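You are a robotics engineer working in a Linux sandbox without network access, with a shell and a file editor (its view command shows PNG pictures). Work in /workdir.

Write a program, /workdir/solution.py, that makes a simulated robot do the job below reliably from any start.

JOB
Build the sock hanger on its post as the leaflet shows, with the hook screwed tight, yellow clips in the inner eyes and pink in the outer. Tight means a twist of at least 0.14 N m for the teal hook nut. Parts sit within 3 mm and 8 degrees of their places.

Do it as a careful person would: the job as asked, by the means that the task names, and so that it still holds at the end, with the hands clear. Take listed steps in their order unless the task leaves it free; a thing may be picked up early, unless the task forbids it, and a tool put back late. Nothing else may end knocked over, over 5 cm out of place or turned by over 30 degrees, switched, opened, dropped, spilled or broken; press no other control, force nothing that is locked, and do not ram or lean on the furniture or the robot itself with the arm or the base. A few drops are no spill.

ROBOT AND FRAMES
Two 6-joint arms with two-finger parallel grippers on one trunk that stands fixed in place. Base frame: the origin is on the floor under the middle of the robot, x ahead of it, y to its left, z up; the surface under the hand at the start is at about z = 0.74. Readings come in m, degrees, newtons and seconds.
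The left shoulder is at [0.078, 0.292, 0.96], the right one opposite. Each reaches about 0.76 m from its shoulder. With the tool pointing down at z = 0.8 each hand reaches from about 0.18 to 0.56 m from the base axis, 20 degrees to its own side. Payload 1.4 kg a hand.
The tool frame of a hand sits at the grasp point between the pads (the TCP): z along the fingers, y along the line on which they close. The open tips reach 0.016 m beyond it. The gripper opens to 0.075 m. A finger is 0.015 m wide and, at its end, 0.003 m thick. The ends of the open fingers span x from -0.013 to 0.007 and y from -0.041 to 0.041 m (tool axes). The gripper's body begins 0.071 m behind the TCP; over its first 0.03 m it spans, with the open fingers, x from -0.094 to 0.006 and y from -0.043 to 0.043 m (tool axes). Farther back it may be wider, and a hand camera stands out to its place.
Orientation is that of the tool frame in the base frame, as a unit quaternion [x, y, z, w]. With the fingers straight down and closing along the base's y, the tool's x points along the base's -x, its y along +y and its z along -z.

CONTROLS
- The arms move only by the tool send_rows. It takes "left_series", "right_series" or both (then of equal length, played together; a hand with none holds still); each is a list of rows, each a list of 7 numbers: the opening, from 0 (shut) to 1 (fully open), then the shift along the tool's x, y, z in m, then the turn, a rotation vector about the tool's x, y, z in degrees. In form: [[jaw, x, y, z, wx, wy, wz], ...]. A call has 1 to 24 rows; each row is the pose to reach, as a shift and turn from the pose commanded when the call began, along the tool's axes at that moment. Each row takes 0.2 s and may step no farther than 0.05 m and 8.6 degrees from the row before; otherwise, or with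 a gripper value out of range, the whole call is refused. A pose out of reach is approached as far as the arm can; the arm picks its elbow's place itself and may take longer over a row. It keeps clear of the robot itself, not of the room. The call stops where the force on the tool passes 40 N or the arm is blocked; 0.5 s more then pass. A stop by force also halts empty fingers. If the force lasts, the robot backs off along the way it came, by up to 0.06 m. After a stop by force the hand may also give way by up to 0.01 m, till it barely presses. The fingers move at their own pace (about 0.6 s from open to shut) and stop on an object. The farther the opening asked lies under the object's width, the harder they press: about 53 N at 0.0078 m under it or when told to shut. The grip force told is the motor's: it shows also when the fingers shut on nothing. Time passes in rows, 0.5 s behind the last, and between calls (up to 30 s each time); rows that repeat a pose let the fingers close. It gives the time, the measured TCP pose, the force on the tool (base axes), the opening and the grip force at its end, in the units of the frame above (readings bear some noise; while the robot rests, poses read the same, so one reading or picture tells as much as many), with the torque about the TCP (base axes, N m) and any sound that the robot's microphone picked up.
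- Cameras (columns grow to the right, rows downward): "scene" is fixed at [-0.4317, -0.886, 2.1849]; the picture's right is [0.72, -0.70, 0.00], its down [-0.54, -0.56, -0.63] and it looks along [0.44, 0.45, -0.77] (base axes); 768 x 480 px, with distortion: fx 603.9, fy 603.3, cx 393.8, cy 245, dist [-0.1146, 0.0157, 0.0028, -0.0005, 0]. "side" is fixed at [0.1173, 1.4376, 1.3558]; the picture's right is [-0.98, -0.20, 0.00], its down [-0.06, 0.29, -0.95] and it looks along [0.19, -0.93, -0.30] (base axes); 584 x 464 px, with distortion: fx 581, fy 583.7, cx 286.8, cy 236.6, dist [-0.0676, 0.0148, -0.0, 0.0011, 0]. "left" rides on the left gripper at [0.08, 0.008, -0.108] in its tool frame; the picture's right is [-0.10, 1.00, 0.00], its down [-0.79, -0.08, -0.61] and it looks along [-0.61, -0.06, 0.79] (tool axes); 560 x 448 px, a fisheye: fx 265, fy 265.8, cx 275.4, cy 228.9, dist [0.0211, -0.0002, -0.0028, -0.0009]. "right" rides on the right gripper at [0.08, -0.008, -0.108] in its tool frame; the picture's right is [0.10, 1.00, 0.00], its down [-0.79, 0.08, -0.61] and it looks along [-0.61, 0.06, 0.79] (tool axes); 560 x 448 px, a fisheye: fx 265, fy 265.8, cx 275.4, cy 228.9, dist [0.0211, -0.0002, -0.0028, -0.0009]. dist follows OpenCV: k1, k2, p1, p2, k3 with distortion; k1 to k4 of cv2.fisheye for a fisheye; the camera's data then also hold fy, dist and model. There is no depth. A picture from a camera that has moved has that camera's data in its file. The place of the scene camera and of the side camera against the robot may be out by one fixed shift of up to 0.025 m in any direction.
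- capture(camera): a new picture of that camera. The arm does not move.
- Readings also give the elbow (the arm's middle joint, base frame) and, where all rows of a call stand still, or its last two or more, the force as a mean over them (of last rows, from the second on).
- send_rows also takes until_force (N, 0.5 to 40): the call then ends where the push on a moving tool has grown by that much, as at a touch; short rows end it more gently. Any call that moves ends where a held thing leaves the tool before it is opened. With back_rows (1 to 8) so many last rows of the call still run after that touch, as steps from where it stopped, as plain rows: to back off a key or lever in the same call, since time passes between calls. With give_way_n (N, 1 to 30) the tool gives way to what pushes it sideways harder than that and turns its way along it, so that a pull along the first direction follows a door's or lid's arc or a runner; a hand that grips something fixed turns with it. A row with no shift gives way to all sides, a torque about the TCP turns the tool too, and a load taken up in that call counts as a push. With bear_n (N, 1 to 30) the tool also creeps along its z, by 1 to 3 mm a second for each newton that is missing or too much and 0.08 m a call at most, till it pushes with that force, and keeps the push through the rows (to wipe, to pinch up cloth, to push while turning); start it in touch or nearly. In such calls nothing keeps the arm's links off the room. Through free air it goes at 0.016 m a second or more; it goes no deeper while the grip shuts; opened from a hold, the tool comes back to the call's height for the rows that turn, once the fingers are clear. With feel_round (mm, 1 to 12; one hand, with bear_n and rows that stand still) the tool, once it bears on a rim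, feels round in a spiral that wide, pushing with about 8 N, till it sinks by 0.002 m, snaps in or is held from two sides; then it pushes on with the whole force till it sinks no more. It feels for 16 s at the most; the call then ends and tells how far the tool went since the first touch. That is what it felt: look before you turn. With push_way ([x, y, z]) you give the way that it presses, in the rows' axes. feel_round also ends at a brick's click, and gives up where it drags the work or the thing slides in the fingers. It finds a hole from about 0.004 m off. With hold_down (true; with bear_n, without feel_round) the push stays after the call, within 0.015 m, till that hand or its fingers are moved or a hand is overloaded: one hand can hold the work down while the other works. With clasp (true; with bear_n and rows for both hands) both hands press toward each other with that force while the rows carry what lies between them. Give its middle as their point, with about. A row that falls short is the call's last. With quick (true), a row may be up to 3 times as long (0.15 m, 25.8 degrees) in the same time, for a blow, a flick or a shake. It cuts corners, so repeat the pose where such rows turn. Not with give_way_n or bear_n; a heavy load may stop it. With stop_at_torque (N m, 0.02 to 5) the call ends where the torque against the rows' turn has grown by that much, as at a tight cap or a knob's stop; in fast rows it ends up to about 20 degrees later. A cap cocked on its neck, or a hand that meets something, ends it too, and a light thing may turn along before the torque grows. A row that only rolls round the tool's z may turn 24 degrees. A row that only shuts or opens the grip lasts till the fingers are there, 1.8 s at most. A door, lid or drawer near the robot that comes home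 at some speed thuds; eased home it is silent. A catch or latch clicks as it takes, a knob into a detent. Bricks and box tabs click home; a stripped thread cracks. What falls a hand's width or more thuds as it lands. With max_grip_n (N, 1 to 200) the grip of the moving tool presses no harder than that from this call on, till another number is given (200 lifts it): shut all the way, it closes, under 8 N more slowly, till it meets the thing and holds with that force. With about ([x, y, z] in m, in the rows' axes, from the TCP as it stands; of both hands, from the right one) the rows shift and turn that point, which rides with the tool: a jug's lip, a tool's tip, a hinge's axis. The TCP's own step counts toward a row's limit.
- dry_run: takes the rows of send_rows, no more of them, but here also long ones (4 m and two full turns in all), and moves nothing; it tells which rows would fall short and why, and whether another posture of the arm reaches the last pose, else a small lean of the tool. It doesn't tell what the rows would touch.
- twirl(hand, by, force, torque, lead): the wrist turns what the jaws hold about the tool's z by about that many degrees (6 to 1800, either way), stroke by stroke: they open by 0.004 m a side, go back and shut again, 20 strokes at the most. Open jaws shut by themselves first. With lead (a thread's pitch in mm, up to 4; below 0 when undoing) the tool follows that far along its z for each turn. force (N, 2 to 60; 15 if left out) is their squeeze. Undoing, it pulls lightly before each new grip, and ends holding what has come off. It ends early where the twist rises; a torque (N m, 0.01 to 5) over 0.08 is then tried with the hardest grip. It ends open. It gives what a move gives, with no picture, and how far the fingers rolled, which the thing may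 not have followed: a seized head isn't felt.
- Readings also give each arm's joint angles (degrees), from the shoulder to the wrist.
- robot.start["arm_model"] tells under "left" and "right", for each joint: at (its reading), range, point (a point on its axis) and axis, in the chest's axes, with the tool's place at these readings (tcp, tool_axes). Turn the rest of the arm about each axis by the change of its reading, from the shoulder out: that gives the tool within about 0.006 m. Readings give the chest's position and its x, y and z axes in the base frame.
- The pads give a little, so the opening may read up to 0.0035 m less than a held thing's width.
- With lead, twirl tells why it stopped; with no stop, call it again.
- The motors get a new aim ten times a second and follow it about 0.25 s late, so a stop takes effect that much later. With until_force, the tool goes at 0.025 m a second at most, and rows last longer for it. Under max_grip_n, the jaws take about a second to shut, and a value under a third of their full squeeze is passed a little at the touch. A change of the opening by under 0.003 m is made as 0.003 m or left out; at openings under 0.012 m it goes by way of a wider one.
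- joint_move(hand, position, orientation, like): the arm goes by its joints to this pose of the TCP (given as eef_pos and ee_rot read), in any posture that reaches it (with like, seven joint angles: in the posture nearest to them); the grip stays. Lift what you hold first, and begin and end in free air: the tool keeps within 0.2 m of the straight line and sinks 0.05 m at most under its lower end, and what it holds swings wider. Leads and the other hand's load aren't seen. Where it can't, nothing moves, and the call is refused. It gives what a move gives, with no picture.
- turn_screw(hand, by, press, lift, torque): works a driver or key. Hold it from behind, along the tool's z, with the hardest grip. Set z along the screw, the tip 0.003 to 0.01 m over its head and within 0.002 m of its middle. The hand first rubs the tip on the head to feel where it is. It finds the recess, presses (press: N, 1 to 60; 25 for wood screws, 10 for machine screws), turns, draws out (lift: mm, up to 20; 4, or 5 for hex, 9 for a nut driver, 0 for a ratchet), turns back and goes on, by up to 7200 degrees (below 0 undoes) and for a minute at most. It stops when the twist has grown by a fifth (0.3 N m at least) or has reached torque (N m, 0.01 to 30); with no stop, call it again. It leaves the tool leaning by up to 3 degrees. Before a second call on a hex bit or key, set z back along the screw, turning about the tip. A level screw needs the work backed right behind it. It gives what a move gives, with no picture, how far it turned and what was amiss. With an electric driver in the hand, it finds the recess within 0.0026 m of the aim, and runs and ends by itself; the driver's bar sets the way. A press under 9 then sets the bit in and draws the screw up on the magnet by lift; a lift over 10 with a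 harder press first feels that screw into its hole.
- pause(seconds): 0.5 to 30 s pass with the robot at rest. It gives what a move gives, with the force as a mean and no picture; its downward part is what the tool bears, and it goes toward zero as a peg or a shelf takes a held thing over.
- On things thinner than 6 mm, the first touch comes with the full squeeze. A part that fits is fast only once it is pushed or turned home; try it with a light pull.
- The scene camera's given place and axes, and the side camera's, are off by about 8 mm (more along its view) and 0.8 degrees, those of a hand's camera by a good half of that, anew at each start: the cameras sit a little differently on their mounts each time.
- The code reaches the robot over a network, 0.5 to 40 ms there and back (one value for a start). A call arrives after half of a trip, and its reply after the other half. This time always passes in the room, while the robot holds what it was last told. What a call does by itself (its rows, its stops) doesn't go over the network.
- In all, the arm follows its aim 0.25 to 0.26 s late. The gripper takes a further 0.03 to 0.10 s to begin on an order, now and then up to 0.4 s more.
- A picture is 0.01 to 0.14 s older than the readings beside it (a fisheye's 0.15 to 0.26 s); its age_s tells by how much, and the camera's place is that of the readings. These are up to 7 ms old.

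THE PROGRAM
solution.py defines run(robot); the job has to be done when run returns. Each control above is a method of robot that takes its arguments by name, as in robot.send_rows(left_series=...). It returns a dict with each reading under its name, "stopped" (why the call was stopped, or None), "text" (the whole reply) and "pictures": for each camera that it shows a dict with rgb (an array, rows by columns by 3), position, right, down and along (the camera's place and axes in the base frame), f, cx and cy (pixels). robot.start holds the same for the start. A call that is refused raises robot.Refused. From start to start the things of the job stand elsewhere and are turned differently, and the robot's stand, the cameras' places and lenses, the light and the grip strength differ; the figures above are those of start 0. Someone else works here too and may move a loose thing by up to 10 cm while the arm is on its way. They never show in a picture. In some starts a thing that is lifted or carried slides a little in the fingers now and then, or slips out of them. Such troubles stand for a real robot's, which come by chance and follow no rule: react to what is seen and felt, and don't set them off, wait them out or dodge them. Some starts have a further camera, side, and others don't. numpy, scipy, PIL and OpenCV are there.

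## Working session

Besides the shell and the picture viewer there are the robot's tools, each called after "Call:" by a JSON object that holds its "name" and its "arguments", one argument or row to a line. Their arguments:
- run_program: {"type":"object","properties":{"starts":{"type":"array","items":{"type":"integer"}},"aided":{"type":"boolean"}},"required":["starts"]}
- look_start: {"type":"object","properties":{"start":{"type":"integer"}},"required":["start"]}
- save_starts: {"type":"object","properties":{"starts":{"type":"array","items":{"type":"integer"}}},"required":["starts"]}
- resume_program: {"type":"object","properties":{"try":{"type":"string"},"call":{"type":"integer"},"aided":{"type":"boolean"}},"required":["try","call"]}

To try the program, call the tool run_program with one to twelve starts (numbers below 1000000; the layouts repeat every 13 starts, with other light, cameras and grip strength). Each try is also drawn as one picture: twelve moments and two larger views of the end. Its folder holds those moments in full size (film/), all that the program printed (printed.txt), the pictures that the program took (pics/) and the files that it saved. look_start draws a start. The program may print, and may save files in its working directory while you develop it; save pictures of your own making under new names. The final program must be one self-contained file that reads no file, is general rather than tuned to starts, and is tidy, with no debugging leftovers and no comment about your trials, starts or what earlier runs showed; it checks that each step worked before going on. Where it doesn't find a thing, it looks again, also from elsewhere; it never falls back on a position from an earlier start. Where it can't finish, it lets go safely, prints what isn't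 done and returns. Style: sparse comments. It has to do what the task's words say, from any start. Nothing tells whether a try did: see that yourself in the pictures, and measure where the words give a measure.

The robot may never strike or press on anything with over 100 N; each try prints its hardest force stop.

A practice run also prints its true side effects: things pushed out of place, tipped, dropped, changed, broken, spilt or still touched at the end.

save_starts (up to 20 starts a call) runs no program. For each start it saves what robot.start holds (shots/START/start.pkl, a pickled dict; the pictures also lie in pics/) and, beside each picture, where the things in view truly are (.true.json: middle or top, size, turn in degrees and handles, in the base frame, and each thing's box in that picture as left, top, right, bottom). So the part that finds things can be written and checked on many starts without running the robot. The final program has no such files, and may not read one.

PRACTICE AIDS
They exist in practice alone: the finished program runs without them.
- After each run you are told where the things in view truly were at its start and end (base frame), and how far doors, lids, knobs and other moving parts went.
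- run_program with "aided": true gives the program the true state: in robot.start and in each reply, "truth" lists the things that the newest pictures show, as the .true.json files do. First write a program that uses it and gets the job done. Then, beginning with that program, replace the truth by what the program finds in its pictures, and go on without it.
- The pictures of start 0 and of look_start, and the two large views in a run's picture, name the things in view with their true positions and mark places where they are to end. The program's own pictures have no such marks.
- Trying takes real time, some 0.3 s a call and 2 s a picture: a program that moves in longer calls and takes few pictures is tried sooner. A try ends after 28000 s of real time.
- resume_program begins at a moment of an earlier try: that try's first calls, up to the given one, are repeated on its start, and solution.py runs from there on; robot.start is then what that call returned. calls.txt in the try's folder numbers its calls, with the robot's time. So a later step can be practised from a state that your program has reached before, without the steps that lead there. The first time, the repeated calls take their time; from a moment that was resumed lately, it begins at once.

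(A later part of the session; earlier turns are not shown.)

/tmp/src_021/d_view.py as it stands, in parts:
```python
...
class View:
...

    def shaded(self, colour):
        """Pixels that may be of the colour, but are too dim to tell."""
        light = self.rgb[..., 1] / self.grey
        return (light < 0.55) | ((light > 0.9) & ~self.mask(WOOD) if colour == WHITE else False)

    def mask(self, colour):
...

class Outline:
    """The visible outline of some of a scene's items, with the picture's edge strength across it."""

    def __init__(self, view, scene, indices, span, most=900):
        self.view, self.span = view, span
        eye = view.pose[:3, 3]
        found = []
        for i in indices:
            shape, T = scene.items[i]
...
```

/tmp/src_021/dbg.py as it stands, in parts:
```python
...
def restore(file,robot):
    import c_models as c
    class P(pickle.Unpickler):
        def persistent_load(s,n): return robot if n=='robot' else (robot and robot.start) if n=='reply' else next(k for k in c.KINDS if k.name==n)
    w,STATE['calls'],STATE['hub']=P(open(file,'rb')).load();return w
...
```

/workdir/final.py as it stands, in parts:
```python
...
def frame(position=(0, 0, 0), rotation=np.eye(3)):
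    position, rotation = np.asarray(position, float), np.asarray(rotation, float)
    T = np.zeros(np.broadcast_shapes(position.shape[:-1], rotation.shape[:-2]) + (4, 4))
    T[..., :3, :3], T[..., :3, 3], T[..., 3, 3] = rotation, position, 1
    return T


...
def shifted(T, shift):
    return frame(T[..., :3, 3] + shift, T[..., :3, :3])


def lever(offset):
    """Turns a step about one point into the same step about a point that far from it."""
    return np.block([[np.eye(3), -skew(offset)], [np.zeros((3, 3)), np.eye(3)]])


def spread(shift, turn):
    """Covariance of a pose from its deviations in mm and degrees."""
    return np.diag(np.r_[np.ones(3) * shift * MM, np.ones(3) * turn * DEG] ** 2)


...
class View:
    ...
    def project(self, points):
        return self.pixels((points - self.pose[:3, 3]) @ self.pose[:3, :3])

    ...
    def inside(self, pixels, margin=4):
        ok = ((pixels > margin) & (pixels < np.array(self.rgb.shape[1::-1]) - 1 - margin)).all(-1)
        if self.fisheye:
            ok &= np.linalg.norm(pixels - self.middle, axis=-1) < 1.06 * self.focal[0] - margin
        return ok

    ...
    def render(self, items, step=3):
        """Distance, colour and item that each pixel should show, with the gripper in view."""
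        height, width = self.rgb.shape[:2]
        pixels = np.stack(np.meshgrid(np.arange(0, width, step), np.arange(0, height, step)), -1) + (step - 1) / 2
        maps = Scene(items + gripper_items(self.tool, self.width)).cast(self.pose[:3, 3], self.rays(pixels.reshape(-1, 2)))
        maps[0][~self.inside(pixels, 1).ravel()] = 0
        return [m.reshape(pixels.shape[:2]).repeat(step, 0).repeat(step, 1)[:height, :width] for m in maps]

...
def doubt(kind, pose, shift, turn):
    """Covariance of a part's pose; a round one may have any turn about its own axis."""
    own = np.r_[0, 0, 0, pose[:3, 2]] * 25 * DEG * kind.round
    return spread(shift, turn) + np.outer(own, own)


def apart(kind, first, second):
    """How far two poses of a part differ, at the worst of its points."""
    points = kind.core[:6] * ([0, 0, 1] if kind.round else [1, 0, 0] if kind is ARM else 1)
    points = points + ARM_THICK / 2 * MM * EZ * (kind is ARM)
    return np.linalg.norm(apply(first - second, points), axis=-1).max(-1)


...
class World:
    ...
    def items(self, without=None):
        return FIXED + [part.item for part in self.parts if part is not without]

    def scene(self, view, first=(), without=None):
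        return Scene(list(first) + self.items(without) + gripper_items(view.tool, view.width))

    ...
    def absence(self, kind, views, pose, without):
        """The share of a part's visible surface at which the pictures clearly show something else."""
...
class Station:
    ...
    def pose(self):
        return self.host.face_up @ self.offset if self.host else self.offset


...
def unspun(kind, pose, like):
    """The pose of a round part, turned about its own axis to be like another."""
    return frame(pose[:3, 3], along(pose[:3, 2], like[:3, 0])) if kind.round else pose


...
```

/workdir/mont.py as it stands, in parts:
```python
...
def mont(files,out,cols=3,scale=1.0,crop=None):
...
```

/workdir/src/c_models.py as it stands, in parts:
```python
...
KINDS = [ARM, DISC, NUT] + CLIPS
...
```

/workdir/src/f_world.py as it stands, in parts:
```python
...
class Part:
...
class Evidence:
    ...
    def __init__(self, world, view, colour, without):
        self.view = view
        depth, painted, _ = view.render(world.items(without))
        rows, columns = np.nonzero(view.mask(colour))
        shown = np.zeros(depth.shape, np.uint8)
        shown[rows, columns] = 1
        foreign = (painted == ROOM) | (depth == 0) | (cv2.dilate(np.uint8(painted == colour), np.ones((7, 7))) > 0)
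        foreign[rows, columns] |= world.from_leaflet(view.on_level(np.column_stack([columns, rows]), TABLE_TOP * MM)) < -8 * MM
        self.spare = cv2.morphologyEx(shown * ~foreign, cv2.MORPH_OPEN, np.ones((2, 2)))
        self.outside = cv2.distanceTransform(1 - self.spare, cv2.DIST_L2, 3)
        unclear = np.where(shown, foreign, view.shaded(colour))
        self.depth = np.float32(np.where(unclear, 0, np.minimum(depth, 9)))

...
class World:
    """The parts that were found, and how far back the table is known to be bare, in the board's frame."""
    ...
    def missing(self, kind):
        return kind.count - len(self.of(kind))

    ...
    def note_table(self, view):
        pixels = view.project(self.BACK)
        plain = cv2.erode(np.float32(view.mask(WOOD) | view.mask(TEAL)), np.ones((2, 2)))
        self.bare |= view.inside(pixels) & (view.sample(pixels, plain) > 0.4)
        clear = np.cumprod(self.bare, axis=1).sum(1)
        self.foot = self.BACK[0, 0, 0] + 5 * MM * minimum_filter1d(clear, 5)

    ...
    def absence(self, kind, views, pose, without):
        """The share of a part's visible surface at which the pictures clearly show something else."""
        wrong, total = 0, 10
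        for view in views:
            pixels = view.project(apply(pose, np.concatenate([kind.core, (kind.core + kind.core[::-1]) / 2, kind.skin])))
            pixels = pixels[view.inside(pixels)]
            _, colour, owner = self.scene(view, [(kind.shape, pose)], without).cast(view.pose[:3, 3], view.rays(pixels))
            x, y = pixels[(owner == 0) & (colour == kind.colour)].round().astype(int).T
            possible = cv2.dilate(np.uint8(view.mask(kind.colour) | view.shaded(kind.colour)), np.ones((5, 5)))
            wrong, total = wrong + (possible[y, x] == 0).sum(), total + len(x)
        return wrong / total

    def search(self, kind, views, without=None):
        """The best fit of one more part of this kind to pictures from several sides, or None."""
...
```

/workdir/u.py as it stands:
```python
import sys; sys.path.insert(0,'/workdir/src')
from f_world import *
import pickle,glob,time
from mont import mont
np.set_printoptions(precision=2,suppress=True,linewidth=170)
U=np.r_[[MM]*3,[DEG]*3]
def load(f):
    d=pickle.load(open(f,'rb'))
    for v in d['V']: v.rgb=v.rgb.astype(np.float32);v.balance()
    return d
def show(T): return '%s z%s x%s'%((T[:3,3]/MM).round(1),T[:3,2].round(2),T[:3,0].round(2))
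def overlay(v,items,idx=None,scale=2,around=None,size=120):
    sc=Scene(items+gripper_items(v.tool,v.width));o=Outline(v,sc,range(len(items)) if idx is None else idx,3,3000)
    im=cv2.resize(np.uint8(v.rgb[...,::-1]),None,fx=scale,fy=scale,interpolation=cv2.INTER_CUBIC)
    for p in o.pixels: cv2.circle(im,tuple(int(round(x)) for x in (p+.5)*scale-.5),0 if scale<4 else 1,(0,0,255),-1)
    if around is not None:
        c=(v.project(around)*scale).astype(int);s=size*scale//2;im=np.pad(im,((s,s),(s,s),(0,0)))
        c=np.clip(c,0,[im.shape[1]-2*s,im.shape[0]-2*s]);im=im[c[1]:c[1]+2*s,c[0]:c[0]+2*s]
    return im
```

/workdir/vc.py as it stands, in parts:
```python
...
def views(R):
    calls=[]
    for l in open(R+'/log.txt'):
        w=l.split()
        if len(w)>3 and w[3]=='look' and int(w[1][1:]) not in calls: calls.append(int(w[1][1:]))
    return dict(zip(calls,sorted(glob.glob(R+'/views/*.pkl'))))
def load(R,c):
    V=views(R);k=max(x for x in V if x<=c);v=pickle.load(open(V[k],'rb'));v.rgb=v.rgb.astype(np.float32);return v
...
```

View /workdir/v/a.png

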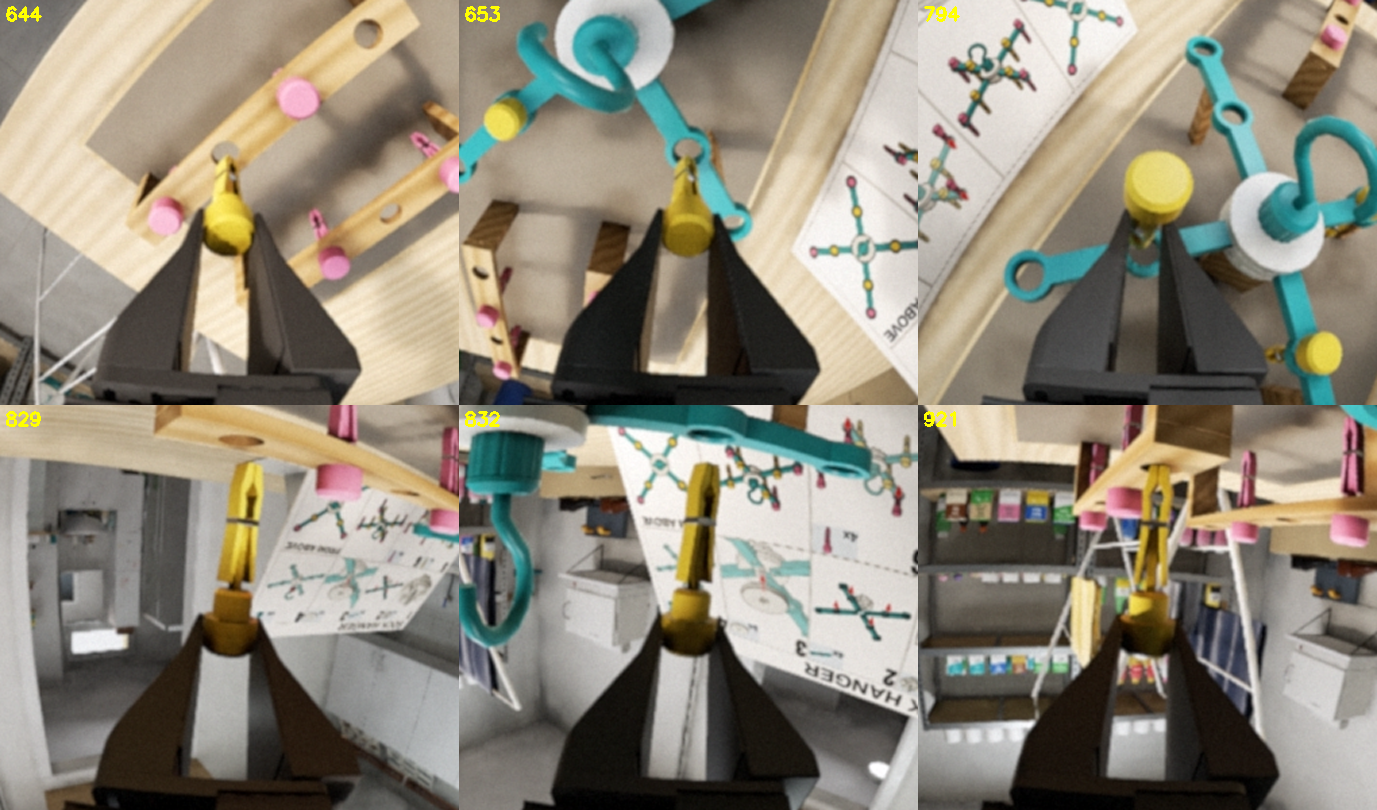

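```bash
cd /workdir && for r in runs/022*; do tail -1 $r/log.txt | cut -c1-20; done; grep -E "FOUND|STEP|MISHAP" runs/022_start10/log.txt | head -24 | sed -E 's/ x\[[^]]*\]//; s/ +/ /g' | cut -c1-100; awk 'NR>1{d=$1-p; if(d>12) print d, l; } {p=$1; l=$2" "$4" "$5}' runs/022_start7/log.txt | head -30 | tr '\n' ';'; python3 - <<'E'
import json,glob
print(json.load(open(glob.glob('/workdir/shots/3/pics/*scene.true.json')[0]))[1] if isinstance(json.load(open(glob.glob('/workdir/shots/3/pics/*scene.true.json')[0])),list) else list(json.load(open(glob.glob('/workdir/shots/3/pics/*scene.true.json')[0])).values())[0][1])
E
```

```text
7334 c1848 t3132    
6966 c1828 t3390    
3863 c1169 t2155 CHE
1796 c550 t946 CHECK
 103 c35 t59 FOUND hanger arm [-134.8 370.3 759. ] z[ 0. -0.01 1. ] 0.78 418
 106 c35 t59 FOUND hanger arm [-134.7 255.9 758.9] z[ 0. -0. 1.] 0.76 388
 110 c35 t59 FOUND hanger arm [-134.7 313.2 758.7] z[-0. 0.01 1. ] 0.91 367
 113 c35 t59 FOUND hanger arm [-134.8 198.7 759. ] z[0. 0. 1.] 0.89 424
 118 c35 t59 FOUND clamp disc [ 65.1 235.2 756.8] z[ 0. -0.01 1. ] 0.90 337
 123 c35 t59 FOUND hook nut [-29.3 456.3 753.8] z[-0.52 -0.86 -0. ] 0.95 370
 127 c35 t59 FOUND yellow clip [ 15.2 -258.9 817. ] z[0. 0.01 1. ] 0.88 176
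 131 c35 t59 FOUND yellow clip [ -94.9 -204.6 817.4] z[ 0.01 -0. 1. ] 0.87 123
 135 c35 t59 FOUND yellow clip [ 15.6 -367.2 816.5] z[0.01 0. 1. ] 0.85 52
 139 c35 t59 FOUND yellow clip [ -95.4 -314.6 817.6] z[0.15 0.41 0.9 ] 0.76 81
 145 c35 t59 FOUND pink clip [ 15.3 -312.9 816.7] z[0.01 0.01 1. ] 0.93 159
 342 c85 t189 FOUND pink clip [ 15.1 -204.9 817.2] z[ 0.01 -0. 1. ] 0.94 102
 397 c99 t221 FOUND pink clip [ -95. -367.2 816.6] z[-0. 0.01 1. ] 0.97 140
 444 c108 t245 STEP yellow clip [ -95.4 -314.6 817.6] z[0.15 0.41 0.9 ] right at [ -92. -309. 834.] 
 554 c125 t280 MISHAP the hand was held up
 641 c149 t326 FOUND yellow clip [ 10.8 102.4 759.8] z[-0.85 -0.51 0.11] 0.87 186
 933 c236 t517 STEP yellow clip [ 10.8 102.4 759.8] z[-0.85 -0.51 0.11] right at [ 6. 99. 771.] tilt
 992 c256 t551 STEP yellow clip [-127.6 -62.2 758.6] z[-0.01 0.99 0.13] right at [-128. -51. 769.] t
1074 c285 t589 STEP hanger arm [-134.7 255.9 758.9] z[ 0. -0. 1.] right at [-108. 256. 771.] tilt 20
1124 c305 t614 STEP hanger arm [-134.8 198.7 759. ] z[0. 0. 1.] right at [-108. 199. 771.] tilt 20 h
1179 c331 t641 STEP hanger arm [-134.7 313.2 758.7] z[-0. 0.01 1. ] right at [-48. 313. 771.] tilt 0
1230 c353 t666 STEP hanger arm [-134.8 370.3 759. ] z[ 0. -0.01 1. ] left at [-44. 370. 773.] tilt 2
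1279 c373 t700 STEP hanger arm [-11.9 203.7 760.2] z[-0.01 0.01 1. ] right at [-40. 204. 772.] tilt 
1342 c406 t745 STEP clamp disc [ 65.1 235.2 756.8] z[ 0. -0.01 1. ] right at [ 64. 236. 774.] tilt 2
18 c8 look r;13 c16 look l;13 c30 look r;51 c35 STEP hanger;15 c67 TRUTH [-75.;20 c110 MISHAP the;20 c114 look r;22 c133 TRUTH [-129.;16 c153 TRUTH [-75.;17 c162 STEP hanger;23 c174 TRUTH [-132.;17 c191 TRUTH [-75.;17 c231 MISHAP the;14 c252 grip 53.8;19 c273 TRUTH [;26 c280 STEP clamp;18 c292 TRUTH [-73.;13 c295 look l;16 c304 MISHAP the;24 c311 STEP clamp;14 c320 grip 55.6;17 c330 STEP clamp;15 c342 STEP clamp;14 c402 STEP clamp;18 c420 STEP clamp;14 c433 TRUTH [-71.;18 c450 TRUTH [;17 c455 MISHAP the;16 c481 TRUTH [;13 c514 TRUTH [;Traceback (most recent call last):
  File "<stdin>", line 2, in <module>
TypeError: 'float' object is not subscriptable
```

```bash
cd /workdir && ls runs | tr '\n' ' ' | cut -c1-900; for r in runs/*; do [ -d $r/views ] && echo -n "$r:$(ls $r/views | wc -l) "; done; ls *.pkl layouts; cat > t36.py <<'E'
from vc import *
from j_build import *
rng=np.random.default_rng(0);S=[]
for R in sorted(glob.glob('/workdir/runs/022*')):
    V=views(R);cps=sorted(int(f.split('/')[-1][:-4]) for f in glob.glob(R+'/cp/*.pkl'));Ws={c:restore(R+'/cp/%d.pkl'%c,None).world for c in cps}
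    ks=[k for k in V if 20<k<cps[-1]];ks=ks[:8]+list(rng.choice(ks,60,replace=False))
    for k in ks:
        a=Ws[max([c for c in cps if c<=k] or [cps[0]])];b=Ws[min(c for c in cps if c>=k)]
        ps=[p for p in a.parts if any(q.kind is p.kind and apart(p.kind,p.pose,q.pose)<.004 for q in b.parts)]
        v=pickle.load(open(V[k],'rb'));v.rgb=v.rgb.astype(np.float32)
        if not v.placed: continue
        d,c,o=v.render(FIXED+[p.item for p in ps],2);im=cv2.GaussianBlur(v.rgb,(0,0),.7)
        for col in (GREY,WOOD,WHITE,TEAL,YELLOW,PINK,BLACK):
            m=cv2.erode(np.uint8((c==col)&(d>0)),np.ones((5,5)))>0
            if col in (GREY,WOOD,BLACK) or 1: m[60:260,225:325]&=v.width>.06
            px=im[m]
            if len(px): px=px[rng.integers(len(px),size=min(len(px),150))];S.append(np.c_[px,np.tile(np.r_[v.white,v.grey,col,int(R.split('start')[1])],(len(px),1))])
S=np.concatenate(S);np.save('/tmp/px.npy',S);print(len(S))
E
python3 t36.py; cat > t37.py <<'E'
from u import *
S=np.load('/tmp/px.npy');rgb=S[:,:3]/S[:,3:6];L=rgb.mean(1);col=S[:,7].astype(int);ims=[]
for lo,hi in ((15,70),(70,170),(170,300)):
    im=np.full((460,460,3),255,np.uint8);k=(L>=lo)&(L<hi);u=(rgb[:,0]-rgb[:,1])/(L+10);w=(rgb[:,1]-rgb[:,2])/(L+10)
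    for t in np.arange(-1.2,1.3,.2): x=int(260+t*200);cv2.line(im,(x,0),(x,460),(235,)*3 if abs(t)>.01 else (150,)*3);y=int(330-t*200);cv2.line(im,(0,y),(460,y),(235,)*3 if abs(t)>.01 else (150,)*3)
    P=PAINT.copy();P[WHITE]=(0,0,255);P[WOOD]=(150,80,0);P[GREY]=(120,120,120)
    for i in np.random.default_rng(0).permutation(np.nonzero(k)[0])[:30000]: cv2.circle(im,(int(260+u[i]*200),int(330-w[i]*200)),0,tuple(P[col[i]][::-1]),-1)
    cv2.putText(im,'L %d-%d'%(lo,hi),(5,20),0,.6,(0,0,0));ims.append(im)
mont(ims,'/workdir/v/a.png',3,1)
E
python3 t37.py
```

```text
002_start2 004_start0 005_start10 005_start2 005_start7 006_start1 006_start12 006_start4 006_start5 006_start6 006_start9 007_start10 007_start7 008_start10 008_start7 009_start1 009_start2 009_start3 009_start4 010_start1 010_start2 010_start3 010_start4 011_start1 011_start11 011_start2 011_start3 011_start4 011_start5 011_start6 011_start8 011_start9 012_start0 013_start0 014_start0 015_start0 016_start0 017_start0 018_start0 019_start0 020_start0 021_start0 022_start0 022_start10 022_start3 022_start7 
runs/011_start1:10 runs/011_start11:10 runs/011_start2:26 runs/011_start3:10 runs/011_start4:10 runs/011_start5:10 runs/011_start6:10 runs/011_start8:10 runs/011_start9:10 runs/012_start0:68 runs/013_start0:7 runs/016_start0:19 runs/017_start0:8 runs/018_start0:12 runs/019_start0:3 runs/020_start0:5 runs/021_start0:17 runs/022_start0:566 runs/022_start10:582 runs/022_start3:328 runs/022_start7:166 cal.pkl
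mounts.pkl
poses4.pkl

layouts:
1.pkl
11.pkl
2.pkl
3.pkl
4.pkl
5.pkl
6.pkl
8.pkl
9.pkl
state1.pkl
state11.pkl
state2.pkl
state3.pkl
state4.pkl
state5.pkl
state6.pkl
state8.pkl
state9.pkl
204092
```

View /workdir/v/a.png

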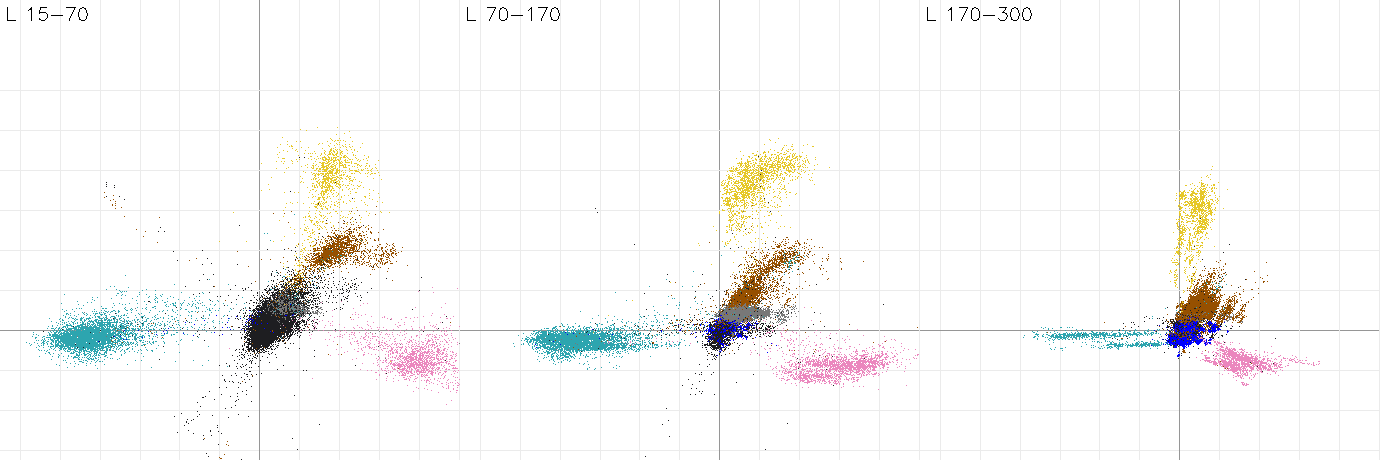

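```bash
cd /workdir && python3 - <<'E'
p='src/d_view.py';s=open(p).read()
a=s.index('    def shaded(self');b=s.index('class Outline')
s=s[:a]+'''    def mask(self, colour, leeway=0.0):
        r, g, b = np.moveaxis(cv2.GaussianBlur(self.rgb, (0, 0), 0.7) / self.white, -1, 0)
        light = (r + g + b) / 3 + 10
        red, yellow, margin = (r - g) / light, (g - b) / light, 4 / light - leeway
        if colour == TEAL:
            return (red < -0.12 - margin) & (abs(yellow) < 0.3)
        if colour == PINK:
            return (red > 0.11 + margin) & (red - 3.5 * yellow > 0.37 + 2 * margin)
        if colour == YELLOW:
            return yellow > 0.27 + 0.68 * np.maximum(red, 0) + margin
        if colour == WOOD:
            return (b < 0.8 * r) & (g < r) & (g > b)
        if leeway:
            return (yellow < 0.06) | (g > 1.2 * self.grey) & (b > 0.8 * r)
        return (b > 0.83 * r) & (g > 0.83 * r) & (r > 0.88 * g) & (g > 1.25 * self.grey) & (yellow < 0.09)

    def possible(self, colour):
        """Pixels that may be of the colour, in glare or in shade."""
        return self.mask(colour, 0.1) | (self.rgb.max(-1) < 0.35 * self.grey) | (self.rgb.min(-1) > 235)


'''+s[b:]
open(p,'w').write(s)
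p='src/f_world.py';s=open(p).read()
s=s.replace("view.shaded(colour))","view.possible(colour))").replace("np.uint8(view.mask(kind.colour) | view.shaded(kind.colour))","np.uint8(view.possible(kind.colour))")
open(p,'w').write(s)
E
cat > t38.py <<'E'
"""offline survey test"""
from vc import *
from j_build import *
for R in sys.argv[1:]:
    R=glob.glob('/workdir/runs/%s'%R)[0];vs=[]
    for f in sorted(glob.glob(R+'/views/*.pkl'))[:10]:
        v=pickle.load(open(f,'rb'));v.rgb=v.rgb.astype(np.float32);vs.append(v)
    W=World();t=time.time()
    for v in vs: W.note_table(v)
    vs=[v for v in vs[2:] if v.placed];out=[]
    for kind in KINDS:
        while W.missing(kind):
            fit=W.search(kind,vs)
            if fit is None: out.append('MISSING %s %d'%(kind.name,W.missing(kind)));break
            W.parts.append(Part(kind,fit.pose,fit.cover));d=apart(kind,kind.stows,fit.pose).min()/MM
            out.append('%s%.1f'%(kind.name[0],d) if d<4 else '%s(%d,%d,%d up%.2f s%.2f n%d)'%(kind.name[:6],*(fit.pose[:3,3]/MM),fit.pose[2,2],fit.share,fit.count))
    print(R[-11:],'%.0fs'%(time.time()-t),' '.join(out),flush=True)
E
(python3 t38.py 022_start0 022_start3 022_start7 022_start10 011_start1 011_start2 011_start11 > /tmp/a.txt &); python3 t38.py 011_start3 011_start4 011_start5 011_start6 011_start8 011_start9; sleep 45; cat /tmp/a.txt
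```

```text
/011_start3 61s h0.6 h0.5 h0.6 h0.5 c0.1 hook n(136,351,765 up-0.16 s0.90 n257) y0.7 y0.7 yellow(-62,-183,759 up0.14 s0.92 n155) y0.5 p0.6 p0.4 pink c(32,-203,759 up0.14 s0.92 n117) pink c(-64,-340,759 up0.13 s0.96 n105)
/011_start4 63s h0.2 h0.4 h0.4 h0.6 c0.2 hook n(103,271,767 up-0.29 s0.91 n246) y0.6 y0.7 y0.8 yellow(38,-262,813 up0.95 s0.93 n89) pink c(-43,-257,759 up0.10 s0.81 n186) p0.9 pink c(24,-208,759 up0.12 s0.91 n137) pink c(59,-291,758 up0.11 s0.86 n98)
/011_start5 60s h0.3 h0.3 h0.4 h0.5 c0.5 hook n(150,393,754 up-0.02 s0.96 n411) y0.5 yellow(-141,-194,759 up0.11 s0.78 n132) y0.7 y1.2 p0.6 p0.9 p0.5 pink c(18,-305,759 up0.11 s0.91 n161)
/011_start6 59s h0.4 h0.4 h0.4 h0.5 c0.3 hook n(9,434,764 up-0.17 s0.59 n245) y0.4 y0.6 yellow(-48,-308,759 up0.13 s0.94 n153) y0.8 p0.4 p0.5 p0.5 pink c(-138,-348,760 up0.12 s0.95 n126)
/011_start8 68s h0.4 h0.5 h0.4 h0.4 c0.6 hook n(4,431,755 up-0.11 s0.95 n348) y0.5 y0.4 y0.6 yellow(70,-293,759 up0.11 s0.89 n135) p0.3 pink c(-59,-232,759 up0.15 s0.80 n183) p0.5 p0.3
/011_start9 63s h0.3 h0.3 h0.4 h0.3 c0.2 hook n(11,361,765 up-0.17 s0.94 n316) y0.2 y0.2 yellow(-3,-263,759 up0.11 s0.80 n258) y0.9 p0.5 p0.5 p1.3 pink c(-138,-248,759 up0.12 s0.94 n124)
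/022_start0 60s h0.5 h0.4 h0.4 h0.5 c0.2 hook n(1,381,766 up-0.17 s0.96 n324) y0.4 y0.4 y0.9 y0.8 p0.6 p0.6 p0.6 p0.2
/022_start3 63s h0.5 h0.5 h0.6 h0.5 c0.5 hook n(136,351,765 up-0.17 s0.93 n272) y0.4 y0.4 yellow(-62,-183,759 up0.13 s0.90 n156) y0.4 p0.5 pink c(-64,-340,759 up0.13 s1.00 n202) p0.5 pink c(33,-203,759 up0.11 s0.85 n94)
/022_start7 64s h0.4 h0.4 h0.5 h0.8 c0.5 hook n(60,420,765 up-0.16 s0.96 n445) y0.4 y0.3 y0.4 y0.7 p0.2 p0.4 p0.3 p0.6
022_start10 57s h0.4 h0.4 h0.4 h0.4 c0.3 hook n(-29,456,753 up-0.00 s0.96 n372) y0.5 y0.6 y0.6 y0.7 p0.6 p0.3 p0.7 p0.2
/011_start1 58s h0.3 h0.5 h0.5 h0.4 c0.5 hook n(-118,410,763 up-0.25 s0.90 n172) y0.5 yellow(-110,-167,817 up1.00 s0.86 n112) y0.3 yellow(20,-360,759 up0.14 s0.91 n138) p0.3 p0.7 p0.5 p0.5
/011_start2 65s h0.4 h0.4 h0.4 h0.6 c0.4 hook n(138,367,763 up-0.03 s0.89 n228) y0.5 yellow(5,-349,759 up0.11 s0.83 n184) yellow(-66,-87,759 up0.11 s0.90 n129) yellow(-107,-321,759 up0.12 s0.89 n124) p0.4 p0.6 p0.4 pink c(39,-220,759 up0.11 s0.88 n109)
011_start11 46s h0.3 h0.3 h0.5 h0.4 c0.3 hook n(155,407,755 up-0.08 s0.98 n206) y0.2 y0.5 y0.2 y0.4 p0.8 pink c(-87,-252,760 up0.12 s0.85 n203) p0.2 p1.9
```

```bash
cd /workdir && python3 - <<'E'
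import json,glob,sys,numpy as np
sys.path.insert(0,'.');from t5h import HUB
for n in (1,4):
    seen={}
    for f in glob.glob(f'shots/{n}/pics/*.true.json'):
        d=json.load(open(f));L=[v for v in d.values() if isinstance(v,list)][0] if isinstance(d,dict) else d
        for t in (d.get('things') or L):
            if isinstance(t,dict) and 'clip' in t['name']: seen[(t['name'][:6],tuple(((np.array(t['centre'])-HUB[n])*1000).round()))]=t
    print(n,[(k[0],[int(x) for x in k[1]],t.get('tilt')) for k,t in seen.items() if t.get('tilt',0)>3 or abs(k[1][2]-794)>2])
print(t)
E
```

```text
1 [('yellow', [41, -370, 757], 83)]
4 [('pink s', [-66, -257, 757], 83), ('yellow', [32, -263, 792], 17), ('pink s', [45, -197, 757], 83), ('pink s', [51, -313, 757], 83)]
{'name': 'brown work board', 'centre': [0.405, -0.16, 0.778], 'size': [0.82, 0.3, 0.077], 'yaw': -90.0, 'tilt': 0, 'foot_top_z': [0.74, 0.817], 'box': [-30, 66, 321, 273]}
```

```bash
cd /workdir && python3 - <<'E'
import json,glob,sys,numpy as np
sys.path.insert(0,'.');from t5h import HUB
for n in (1,):
    seen={}
    for f in glob.glob(f'shots/{n}/pics/*.true.json'):
        d=json.load(open(f));L=[v for v in d.values() if isinstance(v,list)][0] if isinstance(d,dict) else d
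        for t in (d.get('things') or L):
            if isinstance(t,dict) and 'yellow sock' in t['name']: seen[(t['name'][:6],tuple(((np.array(t['centre'])-HUB[n])*1000).round()))]=t
    print(n,[(k[0],[int(x) for x in k[1]],t.get('tilt')) for k,t in seen.items()])
E
cat > t39.py <<'E'
from vc import *
R=glob.glob('/workdir/runs/'+sys.argv[1])[0];P=np.array(eval(sys.argv[2]))*MM;ims=[]
for f in sorted(glob.glob(R+'/views/*.pkl'))[:10]:
    v=pickle.load(open(f,'rb'));v.rgb=v.rgb.astype(np.float32)
    if v.inside(v.project(P),20) and np.linalg.norm(v.pose[:3,3]-P)<.33: ims.append(overlay(v,[(CLIPS[0].shape,frame(P+.02*EZ))],None,3,P,110))
mont(ims[:4],'/workdir/v/a.png',4,1)
E
python3 t39.py 011_start1 "(-110,-167,797)"
```

```text
1 [('yellow', [-111, -168, 794], 1), ('yellow', [-95, -313, 794], 0), ('yellow', [15, -259, 794], 0), ('yellow', [41, -370, 757], 83)]
```

View /workdir/v/a.png

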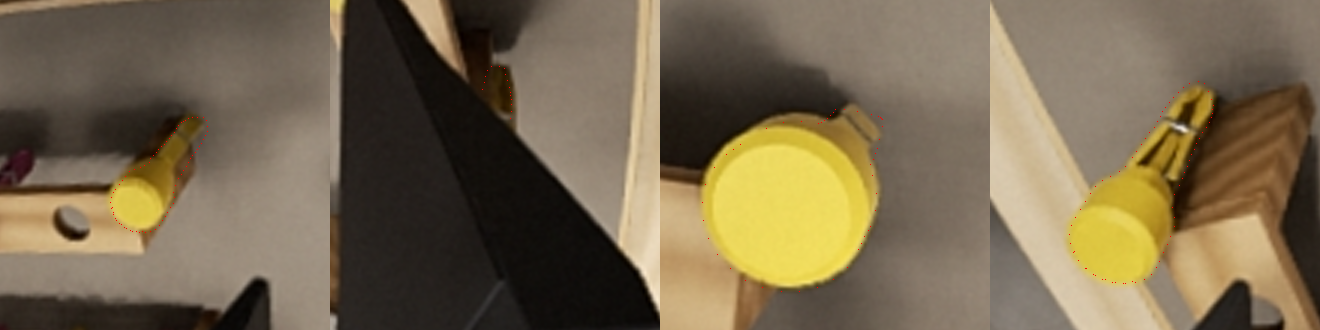

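```bash
cd /workdir && cat > t40.py <<'E'
"""replay of in-hand clip fits"""
from vc import *
from j_build import *
import re
np.set_printoptions(precision=1)
R=glob.glob('/workdir/runs/'+sys.argv[1])[0];V=views(R);L=[l.split(None,3)[1:] for l in open(R+'/log.txt') if len(l.split())>3]
cps=sorted(int(f.split('/')[-1][:-4]) for f in glob.glob(R+'/cp/*.pkl'))
for c0 in map(int,sys.argv[2:]):
    W=restore(R+'/cp/%d.pkl'%max(x for x in cps if x<=c0),None).world
    i=[k for k,l in enumerate(L) if l[0]=='c%d'%c0 and l[2].startswith('STEP')][0];pos=np.array(re.findall(r'-?\d+\.?\d*',L[i][2])[:3],float)*MM
    p=min(W.parts,key=lambda p:np.linalg.norm(p.pose[:3,3]-pos));ks=[];on=False
    for l in L[i+1:]:
        if l[2].startswith(('seat','MISHAP','STEP')): break
        on|=l[2].startswith('grip')
        if on and l[2].startswith('TRUTH',3) or on and 'TRUTH' in l[2]: ks.append((int(l[0][1:]),re.search(r'tilt (\d+)',l[2])[1]))
    ks=list(dict(ks[::-1]).items())[::-1];hold=None;print('step',c0)
    for k,tilt in ks[:5]:
        v=load(R,k);T=v.tool
        P=shifted(p.pose,(72 if p.pose[2,2]>.6 else 28)*MM*EZ) if hold is None else T@hold
        tb=lever(P[:3,3]-T[:3,3])@np.kron(np.eye(2),T[:3,:3]);out=[]
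        for sh,tu,span in ((((2,2,3),(1,1.5,1),14),) if hold is None else (((1,.4,1),(1.2,2.5,1.2),10),((5,.6,5),(4,12,4),30))):
            f=W.fit(p.kind,[v],P,tb@spread(sh,tu)@tb.T+doubt(p.kind,P,0,0),p,spans=(span,6,3));g=gap(inv(T)@unspun(p.kind,f.pose,P),inv(T)@P)/U
            out.append('s%.2f n%d d%s r%s tilt %.0f ab%.2f'%(f.share,f.count,g[:3],g[3:5],math.acos(f.pose[2,2])/DEG,W.absence(p.kind,[v],f.pose,p)))
        if hold is None: hold=inv(T)@f.pose
        print(' ',k,'T'+tilt,' | '.join(out).replace('  ',' '))
E
python3 t40.py 022_start0 450 490 584 324; python3 t40.py 022_start10 634 817 905
```

```text
step 450
  460 T85 s0.93 n75 d[0.1 0.7 0.9] r[ 0.2 -0.6] tilt 83 ab0.00
  464 T2 s0.78 n61 d[-0.1 -0.  0.3] r[0. 0.2] tilt 0 ab0.00 | s0.78 n62 d[-0.3 -0.  1. ] r[0. 1.2] tilt 1 ab0.00
  466 T8 s0.78 n64 d[ 0. -0.1 -0.3] r[-0. -0.3] tilt 6 ab0.00 | s0.81 n67 d[ 0.4 -0. -1.2] r[-0. -1.6] tilt 5 ab0.00
  468 T9 s0.00 n0 d[0. 0. 0.] r[ 0. -0.] tilt 7 ab0.00 | s0.00 n0 d[0. 0. 0.] r[ 0. -0.] tilt 7 ab0.00
  470 T9 s1.00 n8 d[-0. -0.1 0.3] r[0.1 0.1] tilt 7 ab0.00 | s1.00 n9 d[-2. -0.1 3.8] r[-0.1 -0.4] tilt 6 ab0.00
step 490
  499 T85 s0.89 n76 d[ 0.5 -2.1 1.2] r[-0.4 0.2] tilt 85 ab0.00
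  506 T1 s0.79 n63 d[-0.1 -0.1 0.3] r[ 0.1 -0.7] tilt 1 ab0.01 | s0.78 n64 d[ 0.7 -0.1 -0.8] r[ 0.3 -3.4] tilt 3 ab0.01
  508 T1 s0.73 n61 d[ 0. -0.3 0.2] r[ 0. -1.2] tilt 1 ab0.01 | s0.72 n60 d[ 0.7 -0.3 -0.3] r[ 0.2 -3.9] tilt 4 ab0.01
  511 T8 s0.80 n68 d[-0.1 -0.2 -0.2] r[ 0.1 -0.4] tilt 7 ab0.01 | s0.74 n62 d[ 0.8 -0.2 -0.8] r[ 0.3 -4.7] tilt 3 ab0.01
  514 T8 s0.77 n63 d[-0.4 -0.3 0.6] r[ 0.1 -1.5] tilt 6 ab0.00 | s0.74 n57 d[ 0.3 -0.5 0.6] r[ 0.4 -6.9] tilt 1 ab0.00
step 584
  595 T84 s0.90 n75 d[ 0.4 -1.1 -0.3] r[ 0.1 -1.1] tilt 84 ab0.01
  602 T0 s0.81 n67 d[-0. -0.1 0.5] r[ 0.1 -1.3] tilt 1 ab0.00 | s0.84 n67 d[-0. -0.1 0.6] r[ 0.1 -1.6] tilt 1 ab0.00
  604 T3 s0.81 n67 d[ 0.1 -0.1 0.2] r[ 0.1 -1.2] tilt 2 ab0.01 | s0.81 n69 d[ 0.4 -0. -0.3] r[ 0.1 -2.4] tilt 1 ab0.01
  607 T5 s0.84 n66 d[ 0.1 -0. -0.2] r[ 0.1 -0.9] tilt 5 ab0.01 | s0.86 n66 d[ 0.5 0. -1. ] r[ 0.1 -2.5] tilt 3 ab0.01
  610 T7 s0.74 n61 d[-0.1 -0.2 0.3] r[ 0.1 -1.3] tilt 7 ab0.00 | s0.76 n62 d[ 0. -0.3 -0. ] r[ 0.2 -2. ] tilt 6 ab0.00
step 324
  334 T0 s0.95 n56 d[-1.1 -0.  0.4] r[ 0.4 -1.1] tilt 1 ab0.00
  337 T1 s0.91 n49 d[ 0.  0. -0.2] r[-0.2 0.1] tilt 1 ab0.00 | s0.91 n49 d[ 0.2 0. -0.4] r[-0.3 -0. ] tilt 0 ab0.00
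  339 T1 s0.94 n51 d[ 0.  0. -0.1] r[-0.3 0. ] tilt 0 ab0.00 | s0.93 n51 d[ 0.2 0. -0.3] r[-0.3 -0. ] tilt 0 ab0.00
  341 T1 s0.86 n42 d[ 0.2 0. -0.4] r[-0.5 -0. ] tilt 1 ab0.00 | s0.89 n41 d[ 0.9 -0. -1.3] r[-0.6 -0.4] tilt 1 ab0.00
  344 T1 s0.93 n38 d[ 0.1 0. -0.2] r[-0.3 -0.2] tilt 1 ab0.00 | s0.90 n37 d[ 0.4 0. -0.7] r[-0.3 -0.3] tilt 1 ab0.00
step 634
  642 T0 s0.91 n49 d[-0.5 -0.5 3.7] r[-0.1 -1.6] tilt 1 ab0.00
  645 T4 s0.95 n52 d[ 0.3 0.1 -0.4] r[-0.6 0.7] tilt 4 ab0.00 | s0.93 n52 d[ 0.7 0. -1. ] r[-0.7 0.5] tilt 4 ab0.00
  647 T4 s0.97 n56 d[ 0.2 0.1 -0.3] r[-0.3 0.1] tilt 4 ab0.00 | s0.95 n54 d[ 0.5 0.1 -0.6] r[-0.3 0. ] tilt 4 ab0.00
  650 T2 s0.95 n56 d[ 0.4 0.1 -0.4] r[-0.7 1.1] tilt 2 ab0.00 | s0.97 n59 d[ 0.5 0.1 -0.6] r[-0.8 1. ] tilt 3 ab0.00
  653 T3 s0.95 n54 d[ 0.6 0.2 -0.7] r[-0.5 0.6] tilt 3 ab0.00 | s0.92 n56 d[ 1.3 0.1 -1.8] r[-0.6 0.2] tilt 4 ab0.00
step 817
  827 T2 s0.94 n76 d[2.2 1.7 2. ] r[-0.7 -1. ] tilt 2 ab0.01
step 905
  914 T84 s0.84 n71 d[ 0.8 -0.2 1.6] r[0.7 0. ] tilt 83 ab0.02
  919 T4 s0.79 n62 d[-0.1 -0.1 0.7] r[-0.3 -1.1] tilt 2 ab0.00 | s0.78 n62 d[-0.1 -0.2 0.7] r[-0.3 -1.2] tilt 2 ab0.00
```

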